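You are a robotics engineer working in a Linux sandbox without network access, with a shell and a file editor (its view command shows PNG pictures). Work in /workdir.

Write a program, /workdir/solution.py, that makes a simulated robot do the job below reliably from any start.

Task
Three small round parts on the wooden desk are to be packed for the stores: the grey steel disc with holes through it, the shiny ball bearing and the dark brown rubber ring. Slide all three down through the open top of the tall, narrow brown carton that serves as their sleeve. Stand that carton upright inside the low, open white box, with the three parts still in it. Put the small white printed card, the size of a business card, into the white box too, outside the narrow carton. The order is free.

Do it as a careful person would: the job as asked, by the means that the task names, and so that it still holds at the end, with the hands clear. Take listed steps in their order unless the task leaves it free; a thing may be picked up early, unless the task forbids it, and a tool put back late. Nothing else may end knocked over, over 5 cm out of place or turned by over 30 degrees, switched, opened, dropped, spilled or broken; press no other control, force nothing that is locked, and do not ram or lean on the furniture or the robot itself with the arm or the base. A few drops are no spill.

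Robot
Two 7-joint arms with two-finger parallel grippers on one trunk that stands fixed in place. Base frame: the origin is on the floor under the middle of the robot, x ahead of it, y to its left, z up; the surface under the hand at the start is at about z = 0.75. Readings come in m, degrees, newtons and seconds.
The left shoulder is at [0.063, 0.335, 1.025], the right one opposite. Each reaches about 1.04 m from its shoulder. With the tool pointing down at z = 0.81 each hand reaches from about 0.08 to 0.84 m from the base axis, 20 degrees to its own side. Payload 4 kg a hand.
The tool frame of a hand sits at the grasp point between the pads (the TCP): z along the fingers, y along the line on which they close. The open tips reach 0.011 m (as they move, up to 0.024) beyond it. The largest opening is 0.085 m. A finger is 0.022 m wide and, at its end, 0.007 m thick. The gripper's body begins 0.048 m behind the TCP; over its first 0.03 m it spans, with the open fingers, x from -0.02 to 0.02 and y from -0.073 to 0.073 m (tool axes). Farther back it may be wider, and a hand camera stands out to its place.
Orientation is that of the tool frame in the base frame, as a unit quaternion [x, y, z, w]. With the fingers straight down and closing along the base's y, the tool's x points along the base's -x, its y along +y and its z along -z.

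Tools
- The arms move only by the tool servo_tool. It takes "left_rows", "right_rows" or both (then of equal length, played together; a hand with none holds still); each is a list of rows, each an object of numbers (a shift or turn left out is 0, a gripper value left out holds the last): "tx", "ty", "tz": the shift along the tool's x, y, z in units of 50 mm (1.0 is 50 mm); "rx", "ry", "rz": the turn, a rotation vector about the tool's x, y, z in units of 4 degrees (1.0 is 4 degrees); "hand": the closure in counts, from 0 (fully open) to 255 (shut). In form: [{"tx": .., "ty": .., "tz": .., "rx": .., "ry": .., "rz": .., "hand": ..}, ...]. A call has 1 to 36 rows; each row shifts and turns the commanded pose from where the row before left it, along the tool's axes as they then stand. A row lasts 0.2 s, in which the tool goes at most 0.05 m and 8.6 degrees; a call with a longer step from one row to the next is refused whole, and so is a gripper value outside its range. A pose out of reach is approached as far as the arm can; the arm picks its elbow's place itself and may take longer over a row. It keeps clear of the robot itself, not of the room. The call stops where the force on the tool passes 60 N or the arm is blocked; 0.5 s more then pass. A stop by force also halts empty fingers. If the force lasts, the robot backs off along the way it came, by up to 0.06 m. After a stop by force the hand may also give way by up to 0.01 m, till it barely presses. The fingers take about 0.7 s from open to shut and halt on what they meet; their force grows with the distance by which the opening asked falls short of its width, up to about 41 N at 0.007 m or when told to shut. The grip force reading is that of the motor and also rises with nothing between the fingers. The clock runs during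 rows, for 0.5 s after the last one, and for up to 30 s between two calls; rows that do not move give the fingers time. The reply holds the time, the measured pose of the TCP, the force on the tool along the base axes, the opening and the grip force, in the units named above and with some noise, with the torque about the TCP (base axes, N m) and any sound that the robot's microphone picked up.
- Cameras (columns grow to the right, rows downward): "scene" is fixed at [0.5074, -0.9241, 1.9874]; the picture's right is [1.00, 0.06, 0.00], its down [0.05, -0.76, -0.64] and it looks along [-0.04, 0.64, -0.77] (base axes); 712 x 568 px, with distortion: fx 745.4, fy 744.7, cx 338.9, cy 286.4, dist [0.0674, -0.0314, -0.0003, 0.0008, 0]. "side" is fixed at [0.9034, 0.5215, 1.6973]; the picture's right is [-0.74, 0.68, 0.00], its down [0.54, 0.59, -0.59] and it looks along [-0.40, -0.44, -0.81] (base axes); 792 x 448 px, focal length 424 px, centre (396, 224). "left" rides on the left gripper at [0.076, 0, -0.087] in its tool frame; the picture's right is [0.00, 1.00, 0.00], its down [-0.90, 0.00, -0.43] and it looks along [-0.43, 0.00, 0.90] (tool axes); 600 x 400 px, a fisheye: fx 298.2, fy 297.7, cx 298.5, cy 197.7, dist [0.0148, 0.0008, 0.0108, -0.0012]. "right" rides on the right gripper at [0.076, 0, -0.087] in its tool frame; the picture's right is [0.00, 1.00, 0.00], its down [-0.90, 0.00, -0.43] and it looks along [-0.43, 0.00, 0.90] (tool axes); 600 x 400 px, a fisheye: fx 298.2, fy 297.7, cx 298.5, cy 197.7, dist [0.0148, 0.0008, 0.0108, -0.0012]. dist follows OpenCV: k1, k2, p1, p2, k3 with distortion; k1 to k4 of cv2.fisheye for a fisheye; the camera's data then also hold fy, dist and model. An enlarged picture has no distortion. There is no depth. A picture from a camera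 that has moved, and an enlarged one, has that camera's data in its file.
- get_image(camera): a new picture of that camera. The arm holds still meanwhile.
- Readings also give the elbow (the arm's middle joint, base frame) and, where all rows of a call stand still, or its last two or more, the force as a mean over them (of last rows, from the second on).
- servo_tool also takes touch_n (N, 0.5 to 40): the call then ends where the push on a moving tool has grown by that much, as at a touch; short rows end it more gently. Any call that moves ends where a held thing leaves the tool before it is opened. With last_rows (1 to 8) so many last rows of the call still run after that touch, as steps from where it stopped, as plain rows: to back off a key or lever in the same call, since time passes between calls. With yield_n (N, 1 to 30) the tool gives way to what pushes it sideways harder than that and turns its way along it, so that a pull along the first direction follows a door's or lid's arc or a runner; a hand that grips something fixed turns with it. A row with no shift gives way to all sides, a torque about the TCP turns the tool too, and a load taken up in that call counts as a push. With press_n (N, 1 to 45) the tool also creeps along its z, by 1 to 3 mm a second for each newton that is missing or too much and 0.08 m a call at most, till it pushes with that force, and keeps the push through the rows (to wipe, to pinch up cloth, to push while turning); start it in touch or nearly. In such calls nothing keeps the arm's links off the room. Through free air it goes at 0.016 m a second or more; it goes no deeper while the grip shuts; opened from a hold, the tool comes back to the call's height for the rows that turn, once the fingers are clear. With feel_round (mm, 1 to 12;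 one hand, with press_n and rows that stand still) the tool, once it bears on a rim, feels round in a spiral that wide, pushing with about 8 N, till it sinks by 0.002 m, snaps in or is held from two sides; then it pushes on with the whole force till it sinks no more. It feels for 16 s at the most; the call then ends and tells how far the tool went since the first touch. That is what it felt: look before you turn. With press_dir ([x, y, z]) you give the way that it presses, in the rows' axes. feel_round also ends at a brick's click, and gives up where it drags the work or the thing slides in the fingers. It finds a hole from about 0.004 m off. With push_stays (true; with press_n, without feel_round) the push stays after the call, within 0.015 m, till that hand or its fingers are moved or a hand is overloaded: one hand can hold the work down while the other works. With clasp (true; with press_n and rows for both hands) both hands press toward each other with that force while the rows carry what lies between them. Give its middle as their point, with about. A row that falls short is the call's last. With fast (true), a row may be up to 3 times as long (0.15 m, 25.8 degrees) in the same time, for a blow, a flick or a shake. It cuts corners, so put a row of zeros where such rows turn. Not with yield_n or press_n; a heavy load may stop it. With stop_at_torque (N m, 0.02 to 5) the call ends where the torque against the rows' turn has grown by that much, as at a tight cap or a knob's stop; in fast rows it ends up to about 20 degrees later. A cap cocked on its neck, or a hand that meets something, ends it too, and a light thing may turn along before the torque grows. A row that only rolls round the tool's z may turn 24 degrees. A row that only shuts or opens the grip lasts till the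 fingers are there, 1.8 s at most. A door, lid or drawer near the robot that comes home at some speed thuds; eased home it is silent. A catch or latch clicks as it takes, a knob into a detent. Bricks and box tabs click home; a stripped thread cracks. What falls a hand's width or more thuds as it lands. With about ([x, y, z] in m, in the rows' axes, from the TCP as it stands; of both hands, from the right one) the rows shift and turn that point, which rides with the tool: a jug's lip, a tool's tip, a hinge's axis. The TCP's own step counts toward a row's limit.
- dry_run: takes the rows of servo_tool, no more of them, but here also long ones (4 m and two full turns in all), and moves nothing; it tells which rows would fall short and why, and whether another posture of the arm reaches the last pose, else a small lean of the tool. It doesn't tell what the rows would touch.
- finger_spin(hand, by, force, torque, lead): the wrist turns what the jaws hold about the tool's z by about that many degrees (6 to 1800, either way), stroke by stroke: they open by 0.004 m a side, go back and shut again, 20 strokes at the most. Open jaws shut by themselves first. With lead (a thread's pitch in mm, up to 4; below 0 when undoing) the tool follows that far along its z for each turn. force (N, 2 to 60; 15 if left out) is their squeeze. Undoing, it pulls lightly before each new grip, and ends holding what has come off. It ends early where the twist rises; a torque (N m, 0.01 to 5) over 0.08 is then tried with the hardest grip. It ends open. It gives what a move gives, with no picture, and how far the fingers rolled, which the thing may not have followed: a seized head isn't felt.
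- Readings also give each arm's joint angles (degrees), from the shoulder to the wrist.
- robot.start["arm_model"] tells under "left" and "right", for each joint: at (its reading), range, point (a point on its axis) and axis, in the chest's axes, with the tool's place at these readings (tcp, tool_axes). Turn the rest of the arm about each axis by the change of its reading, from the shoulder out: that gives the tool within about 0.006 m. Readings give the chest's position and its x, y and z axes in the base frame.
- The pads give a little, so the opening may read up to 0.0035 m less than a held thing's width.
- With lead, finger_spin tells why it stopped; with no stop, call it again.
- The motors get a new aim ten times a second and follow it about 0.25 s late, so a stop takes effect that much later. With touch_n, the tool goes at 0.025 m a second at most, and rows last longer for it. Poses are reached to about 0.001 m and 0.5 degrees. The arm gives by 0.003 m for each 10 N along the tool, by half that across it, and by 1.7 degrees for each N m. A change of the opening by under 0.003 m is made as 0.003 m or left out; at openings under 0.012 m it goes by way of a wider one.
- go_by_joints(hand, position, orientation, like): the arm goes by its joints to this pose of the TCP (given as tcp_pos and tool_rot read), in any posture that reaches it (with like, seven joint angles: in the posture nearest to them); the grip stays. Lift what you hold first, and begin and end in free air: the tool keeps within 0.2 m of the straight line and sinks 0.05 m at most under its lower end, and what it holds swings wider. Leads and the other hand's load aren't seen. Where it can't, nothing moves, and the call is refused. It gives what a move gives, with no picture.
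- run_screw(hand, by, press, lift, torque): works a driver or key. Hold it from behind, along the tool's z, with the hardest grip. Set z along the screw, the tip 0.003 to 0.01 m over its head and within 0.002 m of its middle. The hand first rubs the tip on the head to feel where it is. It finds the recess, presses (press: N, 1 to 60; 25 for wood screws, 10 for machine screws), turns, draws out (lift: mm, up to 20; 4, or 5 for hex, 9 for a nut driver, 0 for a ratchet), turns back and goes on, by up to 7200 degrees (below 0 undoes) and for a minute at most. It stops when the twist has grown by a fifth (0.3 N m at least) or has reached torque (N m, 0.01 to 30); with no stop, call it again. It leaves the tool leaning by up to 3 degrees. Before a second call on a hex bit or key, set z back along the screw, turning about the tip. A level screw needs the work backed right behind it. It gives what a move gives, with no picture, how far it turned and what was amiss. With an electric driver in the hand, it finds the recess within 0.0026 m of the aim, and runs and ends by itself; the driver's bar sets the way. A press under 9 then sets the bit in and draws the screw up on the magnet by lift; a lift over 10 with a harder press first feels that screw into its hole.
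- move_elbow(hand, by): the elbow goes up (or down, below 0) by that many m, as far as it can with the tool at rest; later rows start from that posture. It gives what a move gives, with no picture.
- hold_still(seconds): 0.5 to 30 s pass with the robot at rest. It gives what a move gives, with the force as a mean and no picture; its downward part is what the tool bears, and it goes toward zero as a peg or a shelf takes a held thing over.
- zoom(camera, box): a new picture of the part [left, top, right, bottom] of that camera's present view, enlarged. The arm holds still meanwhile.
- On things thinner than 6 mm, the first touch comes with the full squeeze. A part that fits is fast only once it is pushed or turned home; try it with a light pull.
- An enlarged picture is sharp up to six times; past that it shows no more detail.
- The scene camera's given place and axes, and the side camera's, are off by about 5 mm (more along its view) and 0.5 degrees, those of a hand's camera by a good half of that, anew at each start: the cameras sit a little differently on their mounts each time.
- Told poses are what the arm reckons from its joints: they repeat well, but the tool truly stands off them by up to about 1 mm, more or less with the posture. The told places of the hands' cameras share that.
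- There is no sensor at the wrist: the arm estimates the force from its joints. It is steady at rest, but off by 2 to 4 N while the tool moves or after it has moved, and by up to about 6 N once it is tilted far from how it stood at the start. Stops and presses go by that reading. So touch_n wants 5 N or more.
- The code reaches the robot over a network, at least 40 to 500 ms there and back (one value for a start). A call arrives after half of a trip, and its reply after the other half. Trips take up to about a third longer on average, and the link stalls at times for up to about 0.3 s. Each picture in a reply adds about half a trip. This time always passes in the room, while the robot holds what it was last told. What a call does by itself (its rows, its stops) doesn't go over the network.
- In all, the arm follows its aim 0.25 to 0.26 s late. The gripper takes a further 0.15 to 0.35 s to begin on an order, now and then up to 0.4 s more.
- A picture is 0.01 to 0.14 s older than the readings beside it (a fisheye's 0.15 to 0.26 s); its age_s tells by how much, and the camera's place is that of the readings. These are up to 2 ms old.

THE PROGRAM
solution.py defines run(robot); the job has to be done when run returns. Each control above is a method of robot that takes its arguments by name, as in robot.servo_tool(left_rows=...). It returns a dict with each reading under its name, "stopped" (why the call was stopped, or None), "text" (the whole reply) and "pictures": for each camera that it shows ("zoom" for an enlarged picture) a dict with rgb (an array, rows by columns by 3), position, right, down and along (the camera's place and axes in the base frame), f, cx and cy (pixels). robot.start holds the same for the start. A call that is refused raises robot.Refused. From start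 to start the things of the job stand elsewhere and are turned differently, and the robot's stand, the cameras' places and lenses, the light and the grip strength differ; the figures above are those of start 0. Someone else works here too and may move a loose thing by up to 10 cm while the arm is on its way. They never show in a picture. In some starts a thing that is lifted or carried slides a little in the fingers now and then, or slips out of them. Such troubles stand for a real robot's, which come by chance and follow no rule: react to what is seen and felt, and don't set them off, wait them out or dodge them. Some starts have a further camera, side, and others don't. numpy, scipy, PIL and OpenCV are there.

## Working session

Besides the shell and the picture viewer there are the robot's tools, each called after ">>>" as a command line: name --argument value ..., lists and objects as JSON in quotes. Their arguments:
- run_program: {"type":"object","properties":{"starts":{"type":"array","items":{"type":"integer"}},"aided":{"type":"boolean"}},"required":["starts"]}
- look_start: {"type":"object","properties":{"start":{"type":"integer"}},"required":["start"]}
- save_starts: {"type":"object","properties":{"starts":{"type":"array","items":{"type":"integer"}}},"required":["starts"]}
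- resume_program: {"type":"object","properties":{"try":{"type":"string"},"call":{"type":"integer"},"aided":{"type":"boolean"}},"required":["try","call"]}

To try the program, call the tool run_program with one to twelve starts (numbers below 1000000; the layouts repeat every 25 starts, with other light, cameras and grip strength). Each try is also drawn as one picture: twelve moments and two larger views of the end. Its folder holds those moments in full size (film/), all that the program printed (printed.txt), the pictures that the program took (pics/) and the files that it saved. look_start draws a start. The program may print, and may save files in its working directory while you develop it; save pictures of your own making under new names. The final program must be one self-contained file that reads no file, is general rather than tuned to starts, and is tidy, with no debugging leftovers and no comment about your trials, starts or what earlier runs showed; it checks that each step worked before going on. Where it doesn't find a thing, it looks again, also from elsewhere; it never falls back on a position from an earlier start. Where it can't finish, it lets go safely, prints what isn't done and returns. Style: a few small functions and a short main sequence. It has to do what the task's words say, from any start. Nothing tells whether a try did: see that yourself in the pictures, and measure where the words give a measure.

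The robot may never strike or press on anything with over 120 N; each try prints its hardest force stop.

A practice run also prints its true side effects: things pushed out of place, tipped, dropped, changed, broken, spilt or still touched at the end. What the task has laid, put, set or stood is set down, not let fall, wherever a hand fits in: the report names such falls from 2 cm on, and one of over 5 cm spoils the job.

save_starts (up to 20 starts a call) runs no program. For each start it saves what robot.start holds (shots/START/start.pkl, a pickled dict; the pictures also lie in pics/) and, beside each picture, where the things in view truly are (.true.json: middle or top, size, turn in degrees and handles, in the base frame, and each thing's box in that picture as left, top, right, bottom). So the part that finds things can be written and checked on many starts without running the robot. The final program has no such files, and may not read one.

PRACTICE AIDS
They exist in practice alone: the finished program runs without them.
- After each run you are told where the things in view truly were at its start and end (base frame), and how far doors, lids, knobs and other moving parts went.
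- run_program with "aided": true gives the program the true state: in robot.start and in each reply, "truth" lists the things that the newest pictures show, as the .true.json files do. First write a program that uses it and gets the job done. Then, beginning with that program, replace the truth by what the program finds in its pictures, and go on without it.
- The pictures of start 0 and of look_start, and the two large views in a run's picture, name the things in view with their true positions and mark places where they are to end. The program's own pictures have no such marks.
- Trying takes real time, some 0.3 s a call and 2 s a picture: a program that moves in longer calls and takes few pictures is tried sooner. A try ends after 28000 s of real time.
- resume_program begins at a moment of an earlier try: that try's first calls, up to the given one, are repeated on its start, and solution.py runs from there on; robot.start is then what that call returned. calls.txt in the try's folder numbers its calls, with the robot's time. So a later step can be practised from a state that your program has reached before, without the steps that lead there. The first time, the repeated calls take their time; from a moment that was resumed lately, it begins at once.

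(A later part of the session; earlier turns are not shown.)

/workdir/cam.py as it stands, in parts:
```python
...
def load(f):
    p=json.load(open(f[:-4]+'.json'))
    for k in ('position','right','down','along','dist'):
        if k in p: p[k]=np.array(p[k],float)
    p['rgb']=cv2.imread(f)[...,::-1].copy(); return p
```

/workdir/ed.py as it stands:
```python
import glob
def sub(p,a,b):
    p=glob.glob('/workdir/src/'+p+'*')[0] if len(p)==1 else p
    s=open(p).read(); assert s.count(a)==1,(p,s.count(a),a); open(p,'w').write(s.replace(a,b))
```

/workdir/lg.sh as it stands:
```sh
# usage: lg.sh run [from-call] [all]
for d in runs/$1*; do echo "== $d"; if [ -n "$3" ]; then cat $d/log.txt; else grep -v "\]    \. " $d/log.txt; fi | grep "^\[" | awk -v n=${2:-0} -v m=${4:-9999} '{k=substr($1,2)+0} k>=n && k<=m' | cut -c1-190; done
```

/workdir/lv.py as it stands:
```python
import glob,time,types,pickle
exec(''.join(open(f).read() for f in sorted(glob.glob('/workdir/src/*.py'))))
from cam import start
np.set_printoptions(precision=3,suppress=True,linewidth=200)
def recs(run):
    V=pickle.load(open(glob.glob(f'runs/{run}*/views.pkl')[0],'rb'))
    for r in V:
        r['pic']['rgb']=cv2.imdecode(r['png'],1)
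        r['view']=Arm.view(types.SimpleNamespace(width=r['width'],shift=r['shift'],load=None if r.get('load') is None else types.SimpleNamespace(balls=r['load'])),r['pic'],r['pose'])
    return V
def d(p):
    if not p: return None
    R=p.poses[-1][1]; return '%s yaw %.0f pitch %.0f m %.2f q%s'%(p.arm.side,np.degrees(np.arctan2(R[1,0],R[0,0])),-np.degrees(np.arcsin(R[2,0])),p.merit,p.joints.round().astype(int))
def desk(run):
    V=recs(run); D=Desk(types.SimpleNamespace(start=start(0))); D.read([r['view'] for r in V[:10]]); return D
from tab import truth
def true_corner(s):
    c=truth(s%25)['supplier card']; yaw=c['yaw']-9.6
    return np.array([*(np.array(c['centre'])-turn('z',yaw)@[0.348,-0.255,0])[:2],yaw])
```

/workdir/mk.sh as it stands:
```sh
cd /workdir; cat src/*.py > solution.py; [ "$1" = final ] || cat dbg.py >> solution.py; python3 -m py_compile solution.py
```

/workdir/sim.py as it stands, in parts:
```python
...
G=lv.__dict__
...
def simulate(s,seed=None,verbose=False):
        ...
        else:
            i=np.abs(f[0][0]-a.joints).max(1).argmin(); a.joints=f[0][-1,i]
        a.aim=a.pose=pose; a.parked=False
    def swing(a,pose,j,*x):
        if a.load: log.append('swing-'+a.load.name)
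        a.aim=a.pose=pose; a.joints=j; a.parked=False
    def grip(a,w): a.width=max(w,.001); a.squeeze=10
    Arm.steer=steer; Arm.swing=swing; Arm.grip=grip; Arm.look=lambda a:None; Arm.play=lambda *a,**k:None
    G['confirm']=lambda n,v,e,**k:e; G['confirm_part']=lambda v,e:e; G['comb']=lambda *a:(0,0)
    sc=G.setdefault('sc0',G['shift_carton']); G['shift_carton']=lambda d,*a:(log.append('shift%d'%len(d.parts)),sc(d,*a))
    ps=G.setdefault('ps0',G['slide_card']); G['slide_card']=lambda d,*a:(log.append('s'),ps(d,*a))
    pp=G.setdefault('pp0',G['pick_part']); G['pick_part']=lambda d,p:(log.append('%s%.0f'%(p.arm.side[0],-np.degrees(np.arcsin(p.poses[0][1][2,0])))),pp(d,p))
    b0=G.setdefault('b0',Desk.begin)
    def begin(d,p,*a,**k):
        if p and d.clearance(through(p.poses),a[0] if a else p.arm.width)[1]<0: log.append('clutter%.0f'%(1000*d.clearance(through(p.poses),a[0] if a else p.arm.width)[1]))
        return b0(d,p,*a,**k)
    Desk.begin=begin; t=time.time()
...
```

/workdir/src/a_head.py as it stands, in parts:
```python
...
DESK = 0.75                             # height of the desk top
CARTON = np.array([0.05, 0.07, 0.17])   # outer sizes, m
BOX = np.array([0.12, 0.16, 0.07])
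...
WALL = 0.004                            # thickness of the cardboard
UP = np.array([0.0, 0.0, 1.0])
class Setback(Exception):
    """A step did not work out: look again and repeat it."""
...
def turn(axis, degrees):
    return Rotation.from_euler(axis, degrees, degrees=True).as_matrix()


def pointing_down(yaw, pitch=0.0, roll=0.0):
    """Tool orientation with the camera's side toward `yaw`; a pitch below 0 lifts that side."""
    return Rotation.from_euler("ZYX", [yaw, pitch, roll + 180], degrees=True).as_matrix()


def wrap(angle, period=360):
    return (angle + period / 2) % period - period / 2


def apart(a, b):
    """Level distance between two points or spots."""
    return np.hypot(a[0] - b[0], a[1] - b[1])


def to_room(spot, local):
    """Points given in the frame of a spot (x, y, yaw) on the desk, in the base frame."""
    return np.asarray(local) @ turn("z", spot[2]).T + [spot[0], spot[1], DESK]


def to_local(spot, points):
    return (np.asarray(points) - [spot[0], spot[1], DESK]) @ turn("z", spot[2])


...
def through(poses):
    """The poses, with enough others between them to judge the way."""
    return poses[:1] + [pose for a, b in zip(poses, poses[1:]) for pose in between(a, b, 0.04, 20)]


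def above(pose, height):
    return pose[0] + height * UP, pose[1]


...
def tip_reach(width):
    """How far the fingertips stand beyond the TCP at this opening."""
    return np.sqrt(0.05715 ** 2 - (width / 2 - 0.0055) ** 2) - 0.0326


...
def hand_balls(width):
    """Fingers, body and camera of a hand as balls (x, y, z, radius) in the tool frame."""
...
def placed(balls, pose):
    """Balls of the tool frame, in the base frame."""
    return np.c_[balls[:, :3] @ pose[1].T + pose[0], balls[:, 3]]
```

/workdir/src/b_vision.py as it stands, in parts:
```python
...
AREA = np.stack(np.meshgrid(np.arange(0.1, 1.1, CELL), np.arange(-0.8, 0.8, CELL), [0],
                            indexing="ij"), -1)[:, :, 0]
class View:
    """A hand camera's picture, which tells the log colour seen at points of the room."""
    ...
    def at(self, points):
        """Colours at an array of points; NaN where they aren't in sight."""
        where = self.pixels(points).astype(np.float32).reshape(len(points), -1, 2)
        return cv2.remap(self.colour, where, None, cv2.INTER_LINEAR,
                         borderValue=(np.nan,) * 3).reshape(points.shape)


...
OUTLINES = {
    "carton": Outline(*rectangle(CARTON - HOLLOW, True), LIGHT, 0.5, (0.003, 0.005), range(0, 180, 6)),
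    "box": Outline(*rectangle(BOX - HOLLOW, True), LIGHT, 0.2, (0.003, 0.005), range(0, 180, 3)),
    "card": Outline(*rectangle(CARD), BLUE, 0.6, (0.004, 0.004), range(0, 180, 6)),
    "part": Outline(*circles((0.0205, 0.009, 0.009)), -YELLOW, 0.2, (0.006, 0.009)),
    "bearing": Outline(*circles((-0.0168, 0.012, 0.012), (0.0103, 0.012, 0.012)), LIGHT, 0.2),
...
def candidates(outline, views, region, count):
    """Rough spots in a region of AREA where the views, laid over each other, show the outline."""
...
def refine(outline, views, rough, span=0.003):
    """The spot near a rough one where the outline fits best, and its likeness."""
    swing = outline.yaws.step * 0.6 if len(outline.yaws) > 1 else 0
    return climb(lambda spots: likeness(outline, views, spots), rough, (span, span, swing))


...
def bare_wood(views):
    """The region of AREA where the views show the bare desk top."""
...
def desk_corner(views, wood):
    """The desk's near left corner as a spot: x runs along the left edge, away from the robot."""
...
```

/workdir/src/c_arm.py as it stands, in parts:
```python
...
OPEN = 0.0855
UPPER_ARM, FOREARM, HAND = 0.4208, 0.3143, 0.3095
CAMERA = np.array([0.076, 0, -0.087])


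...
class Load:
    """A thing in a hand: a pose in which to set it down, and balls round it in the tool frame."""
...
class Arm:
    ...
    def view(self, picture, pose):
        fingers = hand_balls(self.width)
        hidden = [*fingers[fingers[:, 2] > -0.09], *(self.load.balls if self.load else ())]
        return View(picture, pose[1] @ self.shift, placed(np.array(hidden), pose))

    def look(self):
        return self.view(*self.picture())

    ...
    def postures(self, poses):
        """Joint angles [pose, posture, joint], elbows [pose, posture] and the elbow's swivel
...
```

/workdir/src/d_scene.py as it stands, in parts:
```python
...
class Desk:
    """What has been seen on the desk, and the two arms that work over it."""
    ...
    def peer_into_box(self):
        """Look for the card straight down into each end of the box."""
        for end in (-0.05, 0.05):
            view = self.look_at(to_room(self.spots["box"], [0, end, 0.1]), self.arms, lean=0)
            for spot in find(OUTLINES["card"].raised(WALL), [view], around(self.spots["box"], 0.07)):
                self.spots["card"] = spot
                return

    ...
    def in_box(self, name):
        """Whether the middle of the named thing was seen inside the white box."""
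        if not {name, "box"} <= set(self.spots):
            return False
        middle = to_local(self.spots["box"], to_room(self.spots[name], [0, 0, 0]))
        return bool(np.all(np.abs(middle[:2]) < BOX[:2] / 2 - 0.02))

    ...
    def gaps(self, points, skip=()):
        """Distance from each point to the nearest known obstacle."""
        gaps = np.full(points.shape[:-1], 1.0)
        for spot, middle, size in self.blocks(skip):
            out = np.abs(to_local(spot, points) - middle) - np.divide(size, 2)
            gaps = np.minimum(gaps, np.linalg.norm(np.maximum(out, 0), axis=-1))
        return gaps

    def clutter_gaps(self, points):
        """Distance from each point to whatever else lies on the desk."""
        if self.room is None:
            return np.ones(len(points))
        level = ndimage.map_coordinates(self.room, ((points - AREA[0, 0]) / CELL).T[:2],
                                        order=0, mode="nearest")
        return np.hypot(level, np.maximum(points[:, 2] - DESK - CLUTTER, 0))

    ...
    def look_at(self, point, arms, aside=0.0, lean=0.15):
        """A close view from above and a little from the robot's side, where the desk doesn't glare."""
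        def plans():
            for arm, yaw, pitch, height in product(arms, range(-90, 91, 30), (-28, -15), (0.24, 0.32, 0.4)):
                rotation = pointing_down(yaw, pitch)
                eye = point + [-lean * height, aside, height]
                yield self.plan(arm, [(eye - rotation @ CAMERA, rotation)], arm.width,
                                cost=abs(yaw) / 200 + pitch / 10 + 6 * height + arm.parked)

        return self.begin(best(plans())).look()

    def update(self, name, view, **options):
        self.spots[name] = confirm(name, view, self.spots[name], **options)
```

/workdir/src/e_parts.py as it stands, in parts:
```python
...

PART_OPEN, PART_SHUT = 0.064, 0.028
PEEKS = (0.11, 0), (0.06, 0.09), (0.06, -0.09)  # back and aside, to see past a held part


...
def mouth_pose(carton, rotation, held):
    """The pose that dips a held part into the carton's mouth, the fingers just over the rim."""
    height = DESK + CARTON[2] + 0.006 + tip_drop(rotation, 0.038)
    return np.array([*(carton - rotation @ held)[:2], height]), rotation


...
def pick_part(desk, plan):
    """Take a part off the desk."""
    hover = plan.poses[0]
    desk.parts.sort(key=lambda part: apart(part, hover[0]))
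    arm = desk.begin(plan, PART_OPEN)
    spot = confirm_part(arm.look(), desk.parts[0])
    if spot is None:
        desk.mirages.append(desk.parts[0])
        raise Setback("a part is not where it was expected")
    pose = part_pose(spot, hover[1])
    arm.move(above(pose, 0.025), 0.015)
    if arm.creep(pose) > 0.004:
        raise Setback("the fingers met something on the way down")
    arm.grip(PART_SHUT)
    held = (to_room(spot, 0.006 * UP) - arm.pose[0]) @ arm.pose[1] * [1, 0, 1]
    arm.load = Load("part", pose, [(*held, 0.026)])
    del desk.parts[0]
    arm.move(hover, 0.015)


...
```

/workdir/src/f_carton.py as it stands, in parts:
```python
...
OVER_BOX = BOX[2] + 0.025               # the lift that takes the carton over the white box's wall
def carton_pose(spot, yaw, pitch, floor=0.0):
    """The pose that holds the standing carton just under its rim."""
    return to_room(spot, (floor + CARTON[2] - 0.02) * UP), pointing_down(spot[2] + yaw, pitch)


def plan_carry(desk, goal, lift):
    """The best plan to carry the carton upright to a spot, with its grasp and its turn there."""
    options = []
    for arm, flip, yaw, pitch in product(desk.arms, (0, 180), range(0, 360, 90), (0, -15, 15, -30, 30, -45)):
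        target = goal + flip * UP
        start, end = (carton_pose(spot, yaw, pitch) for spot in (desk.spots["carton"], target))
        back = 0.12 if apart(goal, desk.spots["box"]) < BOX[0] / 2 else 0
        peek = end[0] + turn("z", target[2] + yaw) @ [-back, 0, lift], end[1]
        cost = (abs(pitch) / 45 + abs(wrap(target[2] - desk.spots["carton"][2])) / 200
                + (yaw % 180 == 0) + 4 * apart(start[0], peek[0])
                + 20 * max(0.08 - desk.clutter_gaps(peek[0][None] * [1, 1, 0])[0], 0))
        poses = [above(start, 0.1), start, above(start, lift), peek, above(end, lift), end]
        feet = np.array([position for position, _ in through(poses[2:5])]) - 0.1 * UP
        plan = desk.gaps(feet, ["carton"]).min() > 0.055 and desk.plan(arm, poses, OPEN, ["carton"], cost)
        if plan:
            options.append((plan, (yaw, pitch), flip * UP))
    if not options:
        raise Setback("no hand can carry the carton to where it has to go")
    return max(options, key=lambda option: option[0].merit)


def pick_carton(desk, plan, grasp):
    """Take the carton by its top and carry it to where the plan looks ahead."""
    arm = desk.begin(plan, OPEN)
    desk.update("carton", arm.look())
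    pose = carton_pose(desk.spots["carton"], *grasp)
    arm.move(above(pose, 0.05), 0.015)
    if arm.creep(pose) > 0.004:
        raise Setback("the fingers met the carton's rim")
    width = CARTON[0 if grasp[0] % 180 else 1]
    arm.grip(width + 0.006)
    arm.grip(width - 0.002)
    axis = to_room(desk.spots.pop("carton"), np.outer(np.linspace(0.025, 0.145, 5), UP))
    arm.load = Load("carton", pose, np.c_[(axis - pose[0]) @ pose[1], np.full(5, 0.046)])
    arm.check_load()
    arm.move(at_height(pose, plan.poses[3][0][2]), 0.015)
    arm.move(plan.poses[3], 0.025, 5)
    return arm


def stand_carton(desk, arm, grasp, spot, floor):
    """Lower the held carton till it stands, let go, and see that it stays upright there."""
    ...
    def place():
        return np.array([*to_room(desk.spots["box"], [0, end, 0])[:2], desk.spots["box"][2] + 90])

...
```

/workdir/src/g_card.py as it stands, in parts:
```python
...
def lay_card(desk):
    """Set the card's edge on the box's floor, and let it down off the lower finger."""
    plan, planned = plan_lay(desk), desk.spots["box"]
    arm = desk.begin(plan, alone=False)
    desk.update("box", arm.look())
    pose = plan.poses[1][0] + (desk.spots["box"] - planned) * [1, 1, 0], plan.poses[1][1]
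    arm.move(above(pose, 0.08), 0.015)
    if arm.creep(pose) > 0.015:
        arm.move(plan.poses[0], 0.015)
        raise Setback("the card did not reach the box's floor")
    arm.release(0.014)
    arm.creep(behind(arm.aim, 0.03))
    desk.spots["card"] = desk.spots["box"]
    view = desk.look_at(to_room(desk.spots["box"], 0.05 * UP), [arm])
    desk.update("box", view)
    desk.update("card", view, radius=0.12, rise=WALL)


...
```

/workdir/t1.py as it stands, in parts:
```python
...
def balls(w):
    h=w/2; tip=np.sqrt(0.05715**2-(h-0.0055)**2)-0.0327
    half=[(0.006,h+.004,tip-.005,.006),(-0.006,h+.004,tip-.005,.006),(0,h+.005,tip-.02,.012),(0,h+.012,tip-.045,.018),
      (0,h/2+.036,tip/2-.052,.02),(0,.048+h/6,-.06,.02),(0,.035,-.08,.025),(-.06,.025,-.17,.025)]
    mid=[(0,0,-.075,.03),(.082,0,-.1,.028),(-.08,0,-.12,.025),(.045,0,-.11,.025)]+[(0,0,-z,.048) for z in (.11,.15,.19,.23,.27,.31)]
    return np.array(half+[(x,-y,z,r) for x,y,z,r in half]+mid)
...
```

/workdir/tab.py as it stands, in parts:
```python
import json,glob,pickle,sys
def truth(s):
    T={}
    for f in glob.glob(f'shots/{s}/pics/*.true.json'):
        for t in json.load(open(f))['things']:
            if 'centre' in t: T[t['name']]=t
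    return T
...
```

```bash
cd /workdir && bash lg.sh 014_start53 0 "" 210 | grep -v -E "TRUTH (thr|ball|oil).*tilt [0-9]+ $" | cut -c1-150
```

```text
== runs/014_start53
[0 0s] > survey
[33 50s] FIND box 10 [ 0.674 -0.211 77.212] 0.89 err  box [0.3 0.7] 0.2
[33 50s] FIND carton 10 [ 0.753  0.08  20.137] 0.79 err rton [0. 1.] 0.1
[33 50s] FIND card 10 [ 0.781  0.287 14.137] 0.81 err card [-0.6  0.8] 0.1
[33 50s] FIND part 10 [ 0.667 -0.022  0.   ] 0.80 err ring [1.9 1.7] -0.0|[0.818 0.12  0.   ] 0.71 err  die [1.6 2.1] -0.0|[0.775 0.203 0.   ] 0.66 er
[33 50s] > pick_part
[39 76s] FIND near part 1 [  0.776   0.203 133.767]err seal [1. 0.]
[43 82s]       TRUTH oil seal [0.774, 0.203, 0.809] yaw -173.0 tilt 0  in left tool [ 5.1 -0.2 22.9]
[43 82s] > insert_part
[43 82s] LOWWAY part 0.247
[44 84s]       TRUTH oil seal [0.773, 0.203, 0.973] yaw -174.0 tilt 0  in left tool [ 5.6 -0.1 22.5]
[45 89s]       TRUTH oil seal [0.654, 0.043, 0.99] yaw 102.0 tilt 82  in left tool [ 6.7 -0.5 25.1]
[47 90s] FIND carton 1 [ 0.751  0.079 20.588] 0.73 err rton [-2.4 -0.3] 0.6
[48 92s]       TRUTH oil seal [0.754, 0.079, 0.97] yaw 102.0 tilt 82  in left tool [ 6.9  0.2 25.1]
[49 94s]       TRUTH oil seal [0.755, 0.079, 0.941] yaw 102.0 tilt 82  in left tool [ 7.6  0.4 25.5]
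[50 95s] HEARD thud
[56 104s] FIND carton 1 [ 0.752  0.079 20.025] 0.82 err rton [-1.5  0.4] 0.0
[56 104s] > pick_part
[62 117s] FIND near part 1 [  0.666  -0.025 102.994]err ring [ 0.6 -0.6]
[66 122s]       TRUTH ball bearing [0.667, -0.021, 0.811] yaw 18.0 tilt 0  in left tool [ 3.1  0.3 20.8]
[66 122s] > insert_part
[66 122s] LOWWAY part 0.247
[67 124s]       TRUTH ball bearing [0.666, -0.022, 0.977] yaw 18.0 tilt 0  in left tool [ 2.5 -0.6 20.3]
[68 128s]       TRUTH ball bearing [0.649, 0.042, 0.99] yaw -69.0 tilt 70  in left tool [ 3.5 -0.4 20.5]
[70 129s] FIND carton 1 [ 0.752  0.079 20.587] 0.75 err rton [-2.   0.1] 0.6
[71 131s]       TRUTH ball bearing [0.752, 0.079, 0.969] yaw -67.0 tilt 70  in left tool [ 2.2 -0.  20.5]
[72 133s]       TRUTH ball bearing [0.752, 0.08, 0.939] yaw -67.0 tilt 70  in left tool [ 1.7 -0.1 20.2]
[79 143s] FIND carton 1 [ 0.752  0.079 20.25 ] 0.82 err rton [-2.1  0.7] 0.2
[79 143s] > shift_carton
[79 143s] > pick_carton
[85 154s] FIND carton 1 [ 0.754  0.078 20.138] 0.84 err rton [ 0.  -0.1] 0.1
[90 163s]       TRUTH narrow carton [0.754, 0.079, 0.866] yaw -160.0 tilt 0  in left tool [33.4  0.2 55.8]
[91 164s]       TRUTH narrow carton [0.68, 0.02, 0.865] yaw 180.0 tilt 0  in left tool [33.3  0.3 56.8]
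[91 164s] > stand_carton
[92 166s]       TRUTH narrow carton [0.68, 0.02, 0.835] yaw 180.0 tilt 0  in left tool [33.4 -0.1 56.3]
[96 171s] FIND carton 1 [ 0.68   0.019 -0.675] 0.90 err rton [-0.2 -0.9] -0.7
[96 171s] > pick_part
[102 180s] FIND near part 1 [  0.817   0.118 118.349]err  die [1.1 0.1]
[106 186s]       TRUTH threading die [0.818, 0.12, 0.812] yaw -178.0 tilt 0  in left tool [ 4.8  0.  19.3]
[106 186s] > insert_part
[106 186s] LOWWAY part []
[107 189s]       TRUTH threading die [0.691, 0.143, 1.1] yaw -174.0 tilt 0  in left tool [ 5.3  0.4 19.4]
[107 189s] REFUSED go_by_joints it found no way there; nothing moved [ 47.  17.   0.  86.  36.  53. -62.]
[108 191s]       TRUTH threading die [0.641, 0.097, 1.102] yaw 135.0 tilt 34  in left tool [ 5.  -0.4 19.7]
[109 194s]       TRUTH threading die [0.572, 0.02, 1.108] yaw 77.0 tilt 60  in left tool [ 5.2  0.2 19.5]
[110 195s]       TRUTH threading die [0.571, 0.02, 0.989] yaw 77.0 tilt 60  in left tool [ 4.8  0.3 19.2]
[112 196s] FIND carton 1 [ 0.678  0.02  -0.337] 0.77 err rton [-2.1  0. ] -0.3
[113 198s]       TRUTH threading die [0.677, 0.02, 0.968] yaw 82.0 tilt 60  in left tool [ 3.9 -0.1 19.8]
[114 200s]       TRUTH threading die [0.677, 0.019, 0.938] yaw 82.0 tilt 60  in left tool [ 3.9  0.2 19.4]
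[115 201s] HEARD thud
[115 201s]       TRUTH narrow carton [0.683, 0.02, 0.835] yaw -180.0 tilt 0 
[121 208s] FIND carton 1 [0.682 0.021 0.675] 0.82 err rton [-1.   0.8] 0.7
[126 216s] FIND card 1 [ 0.782  0.286 14.025] 0.90 err card [-0.1  0.1] 0.0
[126 216s] > slide_card
[133 234s]       TRUTH supplier card [0.656, 0.371, 0.75] yaw 23.0 tilt 0  in left tool [-8.3 -0.8 25.2]
[134 236s]       TRUTH supplier card [0.651, 0.374, 0.75] yaw 23.0 tilt 0  in left tool [-11.3  -1.2  37.7]
[139 245s] FIND card 1 [ 0.651  0.373 23.325] 0.90 err card [-0.4 -0.6] 0.3
[139 245s] > slide_card
[146 266s]       TRUTH supplier card [0.516, 0.474, 0.75] yaw 33.0 tilt 0  in left tool [ 2.3 -4.1 24.8]
[147 267s]       TRUTH supplier card [0.513, 0.475, 0.75] yaw 33.0 tilt 0  in left tool [ 2.4 -3.  38.7]
[152 280s] FIND card 1 [ 0.513  0.476 33.188] 0.89 err card [-0.4  1.2] 0.2
[152 280s] > slide_card
[159 297s]       TRUTH supplier card [0.508, 0.502, 0.75] yaw 32.0 tilt 0  in left tool [-1.5 -4.8 24.9]
[165 310s] FIND card 1 [ 0.506  0.504 32.025] 0.86 err card [-0.3  1.2] 0.0
[165 310s] > pinch_card
[174 329s]       TRUTH supplier card [0.506, 0.504, 0.766] yaw 32.0 tilt 0  in left tool [-8.7  0.1 47.6]
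[175 330s]       TRUTH supplier card [0.54, 0.448, 0.832] yaw 32.0 tilt 0  in left tool [-9.3  0.4 47.6]
[175 330s] > hand_over
[175 330s] LOWWAY card 0.143
[176 332s]       TRUTH supplier card [0.54, 0.448, 0.892] yaw 32.0 tilt 0  in left tool [-9.5 -0.2 47.9]
[177 334s]       TRUTH supplier card [0.661, 0.2, 0.899] yaw 41.0 tilt 55  in left tool [-8.6  0.4 47.6]
[185 352s] > lay_card
[185 352s] LOWWAY card 0.259
[186 353s]       TRUTH supplier card [0.661, 0.2, 0.983] yaw 41.0 tilt 55  in right tool [-8.  -0.1 32.4]
[187 359s]       TRUTH supplier card [0.722, -0.23, 0.984] yaw -13.0 tilt 126  in right tool [-8.2 -0.1 32.4]
[188 360s]       TRUTH supplier card [0.722, -0.229, 0.9] yaw -14.0 tilt 126  in right tool [-7.6 -0.3 32.5]
[190 360s] FIND box 1 [ 0.672 -0.209 76.706] 0.90 err  box [-1.6  2.8] -0.3
[191 362s]       TRUTH supplier card [0.721, -0.228, 0.859] yaw -14.0 tilt 126  in right tool [-8.   0.4 32.9]
[192 366s]       TRUTH supplier card [0.719, -0.228, 0.779] yaw -14.0 tilt 126  in right tool [-8.1  0.4 32.9]
[193 368s]       TRUTH supplier card [0.717, -0.227, 0.775] yaw -13.0 tilt 132  in right tool [-7.5 -3.8 34.9]
[194 370s]       TRUTH supplier card [0.705, -0.224, 0.754] yaw -13.0 tilt 180  in right tool [ -6.9 -27.   74.3]
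[201 388s] FIND box 1 [ 0.675 -0.211 76.987] 0.89 err  box [1.4 0.5] -0.0
[201 388s] FIND card 1 [  0.706  -0.224 166.537] 0.78 err card [ 1.  -0.2] -0.5
[201 388s] > box_carton
[201 388s] > pick_carton
[207 400s] FIND carton 1 [0.684 0.018 0.787] 0.91 err rton [ 0.6 -1.7] 0.8
```

```bash
cd /workdir && bash lg.sh 014_start58 275 a 283 | cut -c1-160; bash lg.sh 014_start52 124 a 129 | cut -c1-160
cat > p1.py <<'EOF'
from ed import sub
sub('c','''CAMERA = np.array([0.076, 0, -0.087])
''','''CAMERA = np.array([0.076, 0, -0.087])   # the hand camera's place and axes in the tool frame
CAMERA_DOWN, CAMERA_ALONG = np.array([-0.9, 0, -0.43]), np.array([-0.43, 0, 0.9])


def in_the_way(width, load=()):
    """Balls round what blocks a hand camera's view: the fingers and their load."""
    hand = hand_balls(width)
    return np.array([*hand[hand[:, 2] > -0.09], *load])


def peeks(pose, balls, name, spot):
    """Poses beside a given one from which the camera sees a thing's outline past the balls."""
    points = to_room(spot, OUTLINES[name].points.reshape(-1, 3))
    for heading in range(0, 360, 45):
        for distance in (0.06, 0.09, 0.12, 0.15):
            position = pose[0] + turn("z", spot[2] + heading) @ [distance, 0, 0]
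            rays = (points - position) @ pose[1] - CAMERA
            rays /= np.linalg.norm(rays, axis=1, keepdims=True)
            miss = np.linalg.norm(np.cross(rays[:, None], balls[:, :3] - CAMERA), axis=-1) - balls[:, 3]
            framed = (np.abs(rays @ CAMERA_DOWN) < 0.55) & (rays @ CAMERA_ALONG > 0.6)
            if np.mean(framed & (miss.min(1) > 0.004)) > 0.75:
                yield position, pose[1]
                break
''')
sub('c','''        fingers = hand_balls(self.width)
        hidden = [*fingers[fingers[:, 2] > -0.09], *(self.load.balls if self.load else ())]
        return View(picture, pose[1] @ self.shift, placed(np.array(hidden), pose))
''','''        hidden = in_the_way(self.width, self.load.balls if self.load else ())
        return View(picture, pose[1] @ self.shift, placed(hidden, pose))
''')
sub('e','''PEEKS = (0.11, 0), (0.06, 0.09), (0.06, -0.09)  # back and aside, to see past a held part
''','')
sub('e','''    def plans():
        for side, skew, tilt in product((0, 180), (0, -10, 10), (60, 70, 80)):
            yaw = desk.spots["carton"][2] + side + skew
            rotation = pointing_down(yaw, taken_pitch - tilt)
            pose = mouth_pose(desk.spots["carton"], rotation, tip_reach(0.04) * UP)
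            for back, aside in PEEKS if tilt - taken_pitch <= 80 else ():
                peek = pose[0] + turn("z", yaw) @ [-back, aside, 0.05], rotation
                yield desk.plan(arm, [peek, above(pose, 0.03), pose], 0.05, ["carton"],
                                abs(skew) / 20 + (80 - tilt) / 40 + 3 * abs(aside))
''','''    carton, held = desk.spots["carton"], tip_reach(0.04) * UP
    hidden = in_the_way(0.04, [(*held, PART_BALL)])

    def plans():
        for side, skew, tilt in product((0, 180), (0, -10, 10), range(60, 81 + min(taken_pitch, 0), 10)):
            pose = mouth_pose(carton, pointing_down(carton[2] + side + skew, taken_pitch - tilt), held)
            for peek in peeks(above(pose, 0.05), hidden, "carton", carton) if arm.postures([pose]) else ():
                yield desk.plan(arm, [peek, above(pose, 0.03), pose], 0.05, ["carton"],
                                abs(skew) / 20 + (80 - tilt) / 40 + 3 * apart(peek[0], pose[0]))
''')
sub('e','''PART_OPEN, PART_SHUT = 0.064, 0.028
''','''PART_OPEN, PART_SHUT = 0.064, 0.028
PART_BALL = 0.026                       # radius of a ball that covers a held part
''')
sub('e','[(*held, 0.026)]','[(*held, PART_BALL)]')
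sub('f','''def plan_carry(desk, goal, lift):
    """The best plan to carry the carton upright to a spot, with its grasp and its turn there."""
    options = []
    for arm, flip, yaw, pitch in product(desk.arms, (0, 180), range(0, 360, 90), (0, -15, 15, -30, 30, -45)):
        target = goal + flip * UP
        start, end = (carton_pose(spot, yaw, pitch) for spot in (desk.spots["carton"], target))
        back = 0.12 if apart(goal, desk.spots["box"]) < BOX[0] / 2 else 0
        peek = end[0] + turn("z", target[2] + yaw) @ [-back, 0, lift], end[1]
        cost = (abs(pitch) / 45 + abs(wrap(target[2] - desk.spots["carton"][2])) / 200
                + (yaw % 180 == 0) + 4 * apart(start[0], peek[0])
                + 20 * max(0.08 - desk.clutter_gaps(peek[0][None] * [1, 1, 0])[0], 0))
        poses = [above(start, 0.1), start, above(start, lift), peek, above(end, lift), end]
        feet = np.array([position for position, _ in through(poses[2:5])]) - 0.1 * UP
        plan = desk.gaps(feet, ["carton"]).min() > 0.055 and desk.plan(arm, poses, OPEN, ["carton"], cost)
        if plan:
            options.append((plan, (yaw, pitch), flip * UP))
''','''def carton_balls(pose):
    """Balls round the carton that hangs upright from a hand in this pose, in the tool frame."""
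    return np.c_[np.outer(np.linspace(0.005, 0.125, 5), -UP) @ pose[1], np.full(5, 0.046)]


def plan_carry(desk, goal, lift):
    """The best plan to carry the carton upright to a spot, with its grasp and its turn there."""
    options, carton, box = [], desk.spots["carton"], desk.spots["box"]
    for arm, flip, yaw, pitch in product(desk.arms, (0, 180), range(0, 360, 90), (0, -15, 15, -30, 30, -45)):
        start, end = (carton_pose(spot, yaw, pitch) for spot in (carton, goal + flip * UP))
        halts = [above(end, lift)]
        if apart(goal, box) < BOX[0] / 2:
            halts = peeks(halts[0], in_the_way(CARTON[0], carton_balls(end)), "box", box)
        for halt in halts:
            poses = [above(start, 0.1), start, above(start, lift), halt, above(end, lift), end]
            feet = np.array([position for position, _ in through(poses[2:5])]) - 0.1 * UP
            cost = (abs(pitch) / 45 + abs(wrap(goal[2] + flip - carton[2])) / 200 + (yaw % 180 == 0)
                    + 4 * (apart(start[0], halt[0]) + apart(halt[0], end[0]))
                    + 20 * max(0.08 - desk.clutter_gaps(halt[0][None] * [1, 1, 0])[0], 0))
            plan = desk.gaps(feet, ["carton"]).min() > 0.055 and desk.plan(arm, poses, OPEN, ["carton"], cost)
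            if plan:
                options.append((plan, (yaw, pitch), flip * UP))
''')
sub('f','''    axis = to_room(desk.spots.pop("carton"), np.outer(np.linspace(0.025, 0.145, 5), UP))
    arm.load = Load("carton", pose, np.c_[(axis - pose[0]) @ pose[1], np.full(5, 0.046)])
''','''    del desk.spots["carton"]
    arm.load = Load("carton", pose, carton_balls(pose))
''')
sub('g','''    desk.spots["card"] = desk.spots["box"]
    view = desk.look_at(to_room(desk.spots["box"], 0.05 * UP), [arm])
    desk.update("box", view)
    desk.update("card", view, radius=0.12, rise=WALL)
''','''    desk.peer_into_box()
    if not desk.in_box("card"):
        raise Setback("the card is not to be seen in the box")
''')
EOF
python3 p1.py && bash mk.sh && python3 sim.py n | cut -c1-200
```

```text
== runs/014_start58
[276 612s] FIND carton 1 [ 0.554 -0.077 52.313] 0.85 err rton [1. 3.] 0.3
[277 615s]    . servo right 6 [0.5434, -0.09, 0.9786] f [-2.5, 1.9, -2.0] w 0.0384 41.8 q [  5  20  -6 121 -94  28 125] 
[277 615s]       TRUTH ball bearing [0.554, -0.077, 0.968] yaw -157.0 tilt 60  in right tool [ 2.7  0.  19.7]
[278 617s]    . servo right 8 [0.5439, -0.0898, 0.9487] f [-1.8, 1.5, -2.6] w 0.0384 42.3 q [   6   24   -5  123 -105   30  137] 
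[278 617s]       TRUTH ball bearing [0.554, -0.077, 0.939] yaw -157.0 tilt 60  in right tool [ 3.1 -0.2 18.7]
[279 619s]    . servo right 1 [0.5435, -0.0896, 0.9485] f [-1.8, 1.4, -2.0] w 0.0517 0.0 q [   6   24   -5  123 -105   30  137] thud
[279 619s] HEARD thud
[279 619s]       TRUTH threading die [0.549, -0.074, 0.777] yaw 123.0 tilt 90 
[279 619s]       TRUTH ball bearing [0.537, -0.066, 0.813] yaw -102.0 tilt 110 
[280 620s]    . servo right 4 [0.5433, -0.0903, 0.989] f [-0.9, 0.4, -1.8] w 0.0517 0.1 q [  5  18  -6 120 -90  28 120] 
[281 623s]    . servo right 5 [0.5433, -0.0894, 1.1193] f [-0.9, 1.1, -2.3] w 0.0517 0.1 q [  9   7  -1 106 -54  39  77] 
[282 625s]    . go_by right 0 [0.5049, -0.0991, 1.1197] f [-1.0, 2.4, -0.4] w 0.0517 0.0 q [ 16  10   1  88 -22  63  52] 
[283 627s]    . servo right 5 [0.5043, -0.0997, 0.9768] f [-1.0, 1.6, -1.3] w 0.0517 0.0 q [ 13  17  -3 107 -30  39  65] 
== runs/014_start52
[124 259s]    . go_by right 0 [0.6369, -0.2245, 1.1199] f [-0.3, -0.3, 0.9] w 0.0299 6.7 q [ 9 32 -2 50  0 88  5] 
[124 259s]       TRUTH oil seal [0.637, -0.224, 1.092] yaw -60.0 tilt 5  in right tool [-4.6 -0.5 27.5]
[125 262s]    . servo right 10 [0.6361, -0.2243, 0.8253] f [-0.4, -0.7, 1.4] w 0.0299 6.8 q [ 9 44 -2 86  1 41  5] 
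[125 262s]       TRUTH oil seal [0.636, -0.225, 0.798] yaw -60.0 tilt 5  in right tool [-5.   0.6 26.8]
[126 266s]    . servo right 13 [0.6357, -0.225, 0.781] f [0.3, -0.9, 1.4] w 0.0299 6.7 q [ 9 48 -2 88  1 35  5] 
[126 266s] STOPPED stopped in row 13 (right hand): the force on the tool changed by as much as was asked; the commanded pose now lies on the row's line, as far 
[126 266s]       TRUTH oil seal [0.636, -0.225, 0.755] yaw -59.0 tilt 0  in right tool [-4.2  0.  25.7]
[127 267s]    . servo right 1 [0.6359, -0.2249, 0.781] f [0.2, -0.8, 1.8] w 0.0637 0.0 q [ 9 48 -2 88  1 35  4] 
[128 270s]    . servo right 8 [0.6309, -0.2262, 0.8114] f [-0.9, -2.5, -0.4] w 0.0637 0.0 q [ 9 44 -2 88  1 38  4] 
[129 273s]    . servo right 11 [0.6307, -0.2256, 1.1206] f [-0.8, -1.1, -1.4] w 0.0637 0.0 q [ 9 31 -2 52  0 87  4] 
[129 273s] > surveyTraceback (most recent call last):
  File "/workdir/sim.py", line 45, in <module>
    for s in range(25): simulate(s,None if seed=='n' else int(seed))
                        ~~~~~~~~^^^^^^^^^^^^^^^^^^^^^^^^^^^^^^^^^^^^
  File "/workdir/sim.py", line 39, in simulate
    try: G['work'](D)
         ~~~~~~~~~^^^
  File "<string>", line 1171, in work
  File "<string>", line 1150, in pack_card
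  File "<string>", line 1139, in lay_card
  File "<string>", line 637, in peer_into_box
  File "<string>", line 276, in find
  File "<string>", line 250, in candidates
AttributeError: 'NoneType' object has no attribute 'at'
```

```bash
cd /workdir && python3 - <<'EOF'
from ed import sub
sub('/workdir/sim.py',"    G['confirm']=","    Desk.peer_into_box=lambda d:d.spots.update(card=np.array([*d.right.aim[0][:2],0])*0.2+0.8*d.spots['box'])\n    G['confirm']=")
EOF
python3 sim.py n | cut -c1-200;  bash lg.sh 014_start58 0 "" 34 | cut -c1-250; bash lg.sh 014_start58 200 "" 275 | grep FIND
```

```text
0 None 5s r10 swing-part r10 r30 s s s
1 None 5s l10 swing-part l10 swing-part shift1 l20 swing-part s s s
2 None 7s r10 r-0 r20 s s s
3 None 5s l20 swing-part l20 shift1 l20 swing-part s s s
4 None 5s l10 swing-part l10 l10 s s s
5 None 5s r20 swing-part r10 r30 swing-part s s s
6 None 5s l10 l30 swing-part l-0 s s s
7 None 5s l10 r-0 l-10 s s s swing-card
8 None 6s l10 l10 l30 s s s
9 None 5s l10 swing-part l10 swing-part shift1 r10 swing-part s s s
10 None 4s l20 swing-part r10 r30 clutter-5 s s s
11 None 7s r10 r10 swing-part l-0 s s s
12 None 4s r20 r20 r10 s s s
13 None 4s r20 r20 l10 swing-part s s s
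14 None 5s l10 r10 swing-part l10 s s s
15 None 6s r10 swing-part l10 r10 swing-part s s s
16 None 7s r10 l10 r10 s s s
17 None 6s l10 r10 swing-part l20 s s s
18 None 4s l-0 l10 swing-part l30 swing-part s s s swing-card
19 None 3s r10 swing-part r20 swing-part r10 swing-part s s s swing-card FAIL ['box_carton', 'plan_carry'] no hand can carry the carton to where it has to go {'carton': array([   0.796,    0.038, -120
20 None 5s l10 l10 l30 swing-part s s s
21 None 6s shift3 UNREACH l10 l10 r-10 s s s
22 None 6s r10 swing-part l-0 swing-part shift1 r30 swing-part s s s swing-card
23 None 5s l10 l10 r30 swing-part s s s
24 None 4s l20 swing-part l20 swing-part r20 s s s
== runs/014_start58
[0 0s] > survey
[33 63s] FIND box 10 [  0.573  -0.051 139.65 ] 0.91 err  box [-0.3  1.7] -0.4
[33 63s] FIND carton 10 [ 0.397  0.179 72.788] 0.87 err rton [1.7 0.1] 0.8
[33 63s] FIND card 10 [ 0.677  0.347 15.975] 0.87 err card [-0.4  2.7] -0.0
[33 63s] FIND part 10 [0.627 0.142 0.   ] 0.75 err seal [ 0.2 -0.9] 0.0|[0.612 0.268 0.   ] 0.74 err  die [1.4 3.5] 0.0
[33 63s] > pick_part
[225 513s] FIND box 10 [  0.572  -0.051 140.662] 0.75 err  box [-0.5  2.2] 0.7
[225 513s] FIND carton 10 [ 0.552 -0.077 51.525] 0.89 err rton [-0.6  2.6] -0.5
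[225 513s] FIND card 10 
[225 513s] FIND part 10 
[229 525s] FIND card 1 [ 0.593 -0.02  48.225] 0.79 err card [1.2 1. ] -1.8
[262 578s] FIND box 10 [  0.572  -0.051 139.088] 0.79 err  box [-0.7  1.7] -0.9
[262 578s] FIND carton 10 [ 0.552 -0.078 51.075] 0.84 err rton [-0.5  1.8] -0.9
[262 578s] FIND card 10 [ 0.595 -0.021 49.575] 0.50 err card [2.6 0.2] -0.4
[262 578s] FIND part 10 [0.402 0.041 0.   ] 0.75 err ring [0.8 2.1] 0.0
[267 595s] FIND near part 1 [  0.4     0.04  -29.706]err ring [-0.7  0.5]
```

```bash
cd /workdir && cat > t15.py <<'EOF'
from lv import *
import sys
run=sys.argv[1]; k=int(sys.argv[2]) if len(sys.argv)>2 else 0
V=[r for r in recs(run) if 'survey' in r['stack'] and 'peer_into_box' not in r['stack']][10*k:10*k+10]; views=[r['view'] for r in V]
wood=bare_wood(views); c=desk_corner(views,wood); print(c,true_corner(int(run.split('start')[1])))
local=to_local(c,AREA); top=(local[...,0]>0)&(local[...,1]<0)
reg=top&ndimage.binary_closing(wood,iterations=25)
for r in candidates(OUTLINES['part'],views,reg,12): print(np.round(r,3),*refine(OUTLINES['part'],views,r))
im=np.exp(np.nanmedian([v.at(AREA+DESK*UP) for v in views],0))-15
im=np.nan_to_num(im).astype(np.uint8)[...,::-1].copy()
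im2=im.copy(); im2[~wood]//=2; im2[~reg]=(120,0,0)
cv2.imwrite('v/a.jpg',np.concatenate([im[::-1,::-1],im2[::-1,::-1]],1))
EOF
python3 t15.py 014_start58 2>&1 | grep -v -i warn
```

```text
  im=np.exp(np.nanmedian([v.at(AREA+DESK*UP) for v in views],0))-15
[0.305 0.56  5.812] [0.303 0.559 6.4  ]
[0.612 0.268 0.   ] [0.612 0.268 0.   ] 0.7355431242395282
[0.628 0.144 0.   ] [0.627 0.142 0.   ] 0.7529882562150142
[0.658 0.362 0.   ] [0.655 0.365 0.   ] 0.20073652210623696
[ 0.824 -0.382  0.   ] [ 0.826 -0.381  0.   ] 0.2316094376328186
[0.672 0.312 0.   ] [0.671 0.316 0.   ] 0.18205987601506282
[0.678 0.368 0.   ] [0.679 0.369 0.   ] 0.24036157498587293
[ 0.872 -0.248  0.   ] [ 0.873 -0.249  0.   ] 0.09000050819336979
[0.692 0.318 0.   ] [0.693 0.322 0.   ] 0.22227382804456966
[0.76  0.274 0.   ] [0.758 0.272 0.   ] 0.255844417778585
[0.788 0.086 0.   ] [0.791 0.089 0.   ] 0.19087157642057606
[0.82 0.26 0.  ] [0.82  0.266 0.   ] 0.1262233062094248
[ 0.59  -0.398  0.   ] [ 0.589 -0.399  0.   ] 0.15982109333051545
```

View /workdir/v/a.jpg

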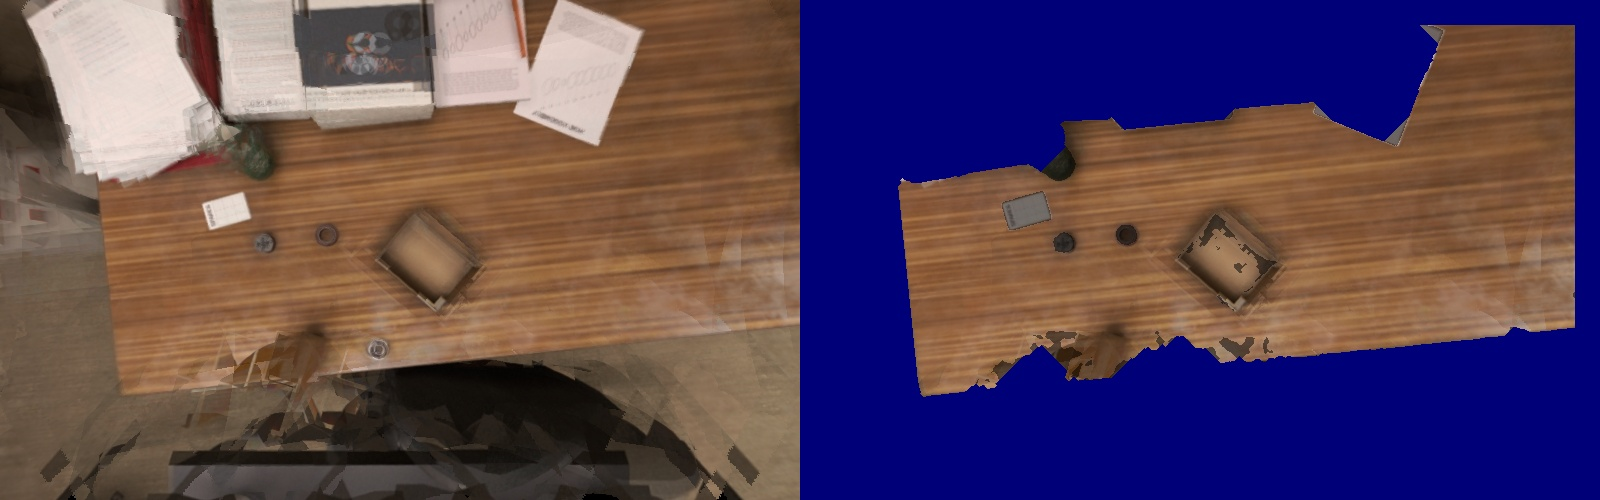

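```bash
cd /workdir && python3 - <<'EOF'
from ed import sub
sub('d','top & ndimage.binary_closing(wood, iterations=25)','top & ndimage.binary_closing(wood | ~top, iterations=30)')
EOF
cat > t16.py <<'EOF'
from sim import *
D=simulate(19)
box=D.spots['box']; carton=D.spots['carton']; print(D.spots)
for e in (-.033,.033):
  goal=np.array([*to_room(box,[0,e,0])[:2],box[2]+90]); lift=OVER_BOX
  for arm, flip, yaw, pitch in product(D.arms, (0, 180), range(0, 360, 90), (0, -15, 15, -30, 30, -45)):
    start, end = (carton_pose(spot, yaw, pitch) for spot in (carton, goal + flip * UP))
    p=D.plan(arm,[above(start, 0.1), start, above(start, lift), above(end, lift), end],OPEN,['carton'])
    if p: print(e,arm.side,flip,yaw,pitch,p.merit,len(list(peeks(above(end,lift), in_the_way(CARTON[0], carton_balls(end)), "box", box))))
EOF
python3 t16.py | cut -c1-300; python3 tab.py | head -30
```

```text
19 None 3s r10 swing-part r20 swing-part r10 swing-part s s s swing-card FAIL ['box_carton', 'plan_carry'] no hand can carry the carton to where it has to go {'carton': array([   0.796,    0.038, -120.   ]), 'box': array([  0.601,  -0.239, -26.   ]), 'card': array([  0.602,  -0.237, -20.8  ])}[]
{'carton': array([   0.796,    0.038, -120.   ]), 'box': array([  0.601,  -0.239, -26.   ]), 'card': array([  0.602,  -0.237, -20.8  ])}
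-0.033 left 180 90 -30 4.321359661762406 2
-0.033 left 180 90 -45 2.9725819031831016 0
-0.033 left 180 270 30 3.429076003825356 0
-0.033 right 180 180 -45 4.289416198317916 0
0.033 left 180 90 -30 4.321359661762406 2
0.033 left 180 90 -45 3.5645842767623432 0
0.033 left 180 270 30 3.429076003825356 0
0.033 right 180 180 -45 4.289416198317916 0
0 ['scene', 'right', 'left', 'side'] [0.3367, 0.1668, 1.2182] [0.3592, -0.1142, 1.1717] [0.0, -0.0001, 1.0249] [ 0.5074 -0.9241  1.9874] 298.2 (400, 600, 3)
     ball bearing [0.589, -0.038, 0.756] [0.04, 0.04, 0.012] -138.0 [0.75, 0.762]
     narrow carton [0.61, 0.223, 0.835] [0.05, 0.07, 0.17] -179.0 [0.75, 0.92]
     oil seal [0.465, 0.139, 0.754] [0.044, 0.044, 0.009] -143.0 [0.75, 0.759]
     small white box [0.611, -0.322, 0.785] [0.12, 0.16, 0.07] -116.0 [0.75, 0.82]
     supplier card [0.695, 0.33, 0.75] [0.055, 0.085, 0.001] 9.0 [0.75, 0.751]
     threading die [0.407, 0.264, 0.757] [0.038, 0.038, 0.014] -137.0 [0.75, 0.764]
1 ['scene', 'right', 'left', 'side'] [0.4056, 0.2168, 1.1112] [0.4432, -0.1229, 1.1112] [-0.0001, 0.0, 1.0249] [ 1.0377 -0.1952  1.7022] 298.2 (400, 600, 3)
     ball bearing [0.542, -0.017, 0.756] [0.04, 0.04, 0.012] -112.0 [0.75, 0.762]
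     narrow carton [0.723, 0.124, 0.835] [0.05, 0.07, 0.17] 148.0 [0.75, 0.92]
     oil seal [0.765, 0.044, 0.754] [0.044, 0.044, 0.009] 172.0 [0.75, 0.759]
     small white box [0.694, -0.107, 0.785] [0.12, 0.16, 0.07] -122.0 [0.75, 0.82]
     supplier card [0.744, 0.322, 0.75] [0.055, 0.085, 0.001] 13.0 [0.75, 0.751]
     threading die [0.586, 0.064, 0.757] [0.038, 0.038, 0.014] -35.0 [0.75, 0.764]
2 ['scene', 'right', 'left', 'side'] [0.4266, 0.1721, 1.1111] [0.3482, -0.1418, 1.1592] [-0.0001, -0.0001, 1.0248] [0.891  0.3941 1.7334] 298.2 (400, 600, 3)
     ball bearing [0.48, 0.091, 0.756] [0.04, 0.04, 0.012] -72.0 [0.75, 0.762]
     narrow carton [0.494, 0.173, 0.835] [0.05, 0.07, 0.17] 85.0 [0.75, 0.92]
     oil seal [0.637, -0.227, 0.754] [0.044, 0.044, 0.009] -62.0 [0.75, 0.759]
     small white box [0.494, -0.193, 0.785] [0.12, 0.16, 0.07] 32.0 [0.75, 0.82]
     supplier card [0.765, 0.22, 0.75] [0.055, 0.085, 0.001] 4.0 [0.75, 0.751]
     threading die [0.57, 0.042, 0.757] [0.038, 0.038, 0.014] 99.0 [0.75, 0.764]
3 ['scene', 'right', 'left', 'side'] [0.3515, 0.1329, 1.206] [0.443, -0.1228, 1.1107] [0.0001, 0.0, 1.0248] [0.1332 0.6551 1.4345] 298.2 (400, 600, 3)
     ball bearing [0.665, -0.024, 0.756] [0.04, 0.04, 0.012] 18.0 [0.75, 0.762]
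     narrow carton [0.753, 0.079, 0.835] [0.05, 0.07, 0.17] -160.0 [0.75, 0.92]
     oil seal [0.775, 0.203, 0.754] [0.044, 0.044, 0.009] -172.0 [0.75, 0.759]
     small white box [0.674, -0.212, 0.785] [0.12, 0.16, 0.07] -103.0 [0.75, 0.82]
     supplier card [0.782, 0.286, 0.75] [0.055, 0.085, 0.001] 14.0 [0.75, 0.751]
     threading die [0.816, 0.118, 0.757] [0.038, 0.038, 0.014] -179.0 [0.75, 0.764]
4 ['scene', 'right', 'left', 'side'] [0.4301, 0.1622, 1.1111] [0.397, -0.2322, 1.1503] [0.0, -0.0001, 1.0248] [ 0.5732 -0.769   1.6281] 298.2 (400, 600, 3)
     ball bearing [0.432, 0.079, 0.756] [0.04, 0.04, 0.012] 1.0 [0.75, 0.762]Traceback (most recent call last):
  File "/workdir/tab.py", line 12, in <module>
    for n in sorted(T): print('    ',n,T[n]['centre'],T[n]['size'],T[n]['yaw'],T[n]['foot_top_z'])
                        ~~~~~^^^^^^^^^^^^^^^^^^^^^^^^^^^^^^^^^^^^^^^^^^^^^^^^^^^^^^^^^^^^^^^^^^^^^
BrokenPipeError: [Errno 32] Broken pipe
```

```bash
cd /workdir && cat > p1.py <<'EOF'
from ed import sub
sub('f','''            halts = peeks(halts[0], in_the_way(CARTON[0], carton_balls(end)), "box", box)
''','''            halts += peeks(halts[0], in_the_way(CARTON[0], carton_balls(end)), "box", box)
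''')
sub('f','''                    + 4 * (apart(start[0], halt[0]) + apart(halt[0], end[0]))
''','''                    + 4 * (apart(start[0], halt[0]) + apart(halt[0], end[0])) + 2 * (halt is halts[0])
''')
sub('f','''    desk.update("box", arm.look())
    stand_carton(desk, arm, grasp, place() + flip, WALL)
''','''    if apart(arm.aim[0], place()) > 0.03:
        desk.update("box", arm.look())
    stand_carton(desk, arm, grasp, place() + flip, WALL)
''')
sub('h','range(6)','range(8)')
EOF
python3 p1.py && bash mk.sh && (python3 sim.py n 3 > v/sim1.txt 2>&1 & python3 sim.py 4 5 > v/sim2.txt 2>&1 & wait); grep -h -E "FAIL|UNREACH|clutter|Error" v/sim1.txt v/sim2.txt | cut -c1-420; wc -l v/sim1.txt v/sim2.txt
```

```text
10 None 4s l20 swing-part r10 r30 clutter-5 s s s
21 None 6s shift3 UNREACH l10 l10 r-10 s s s
12 3 3s moved carton l20 swing-part r20 UNREACH l20 swing-part s s s
21 3 6s moved ng die shift3 UNREACH l10 l10 r-10 s s s
10 4 4s moved r card l20 swing-part r10 r30 clutter-5 s s s
10 5 4s moved te box l20 swing-part r10 r30 clutter-5 s s s
  50 v/sim1.txt
  50 v/sim2.txt
 100 total
```

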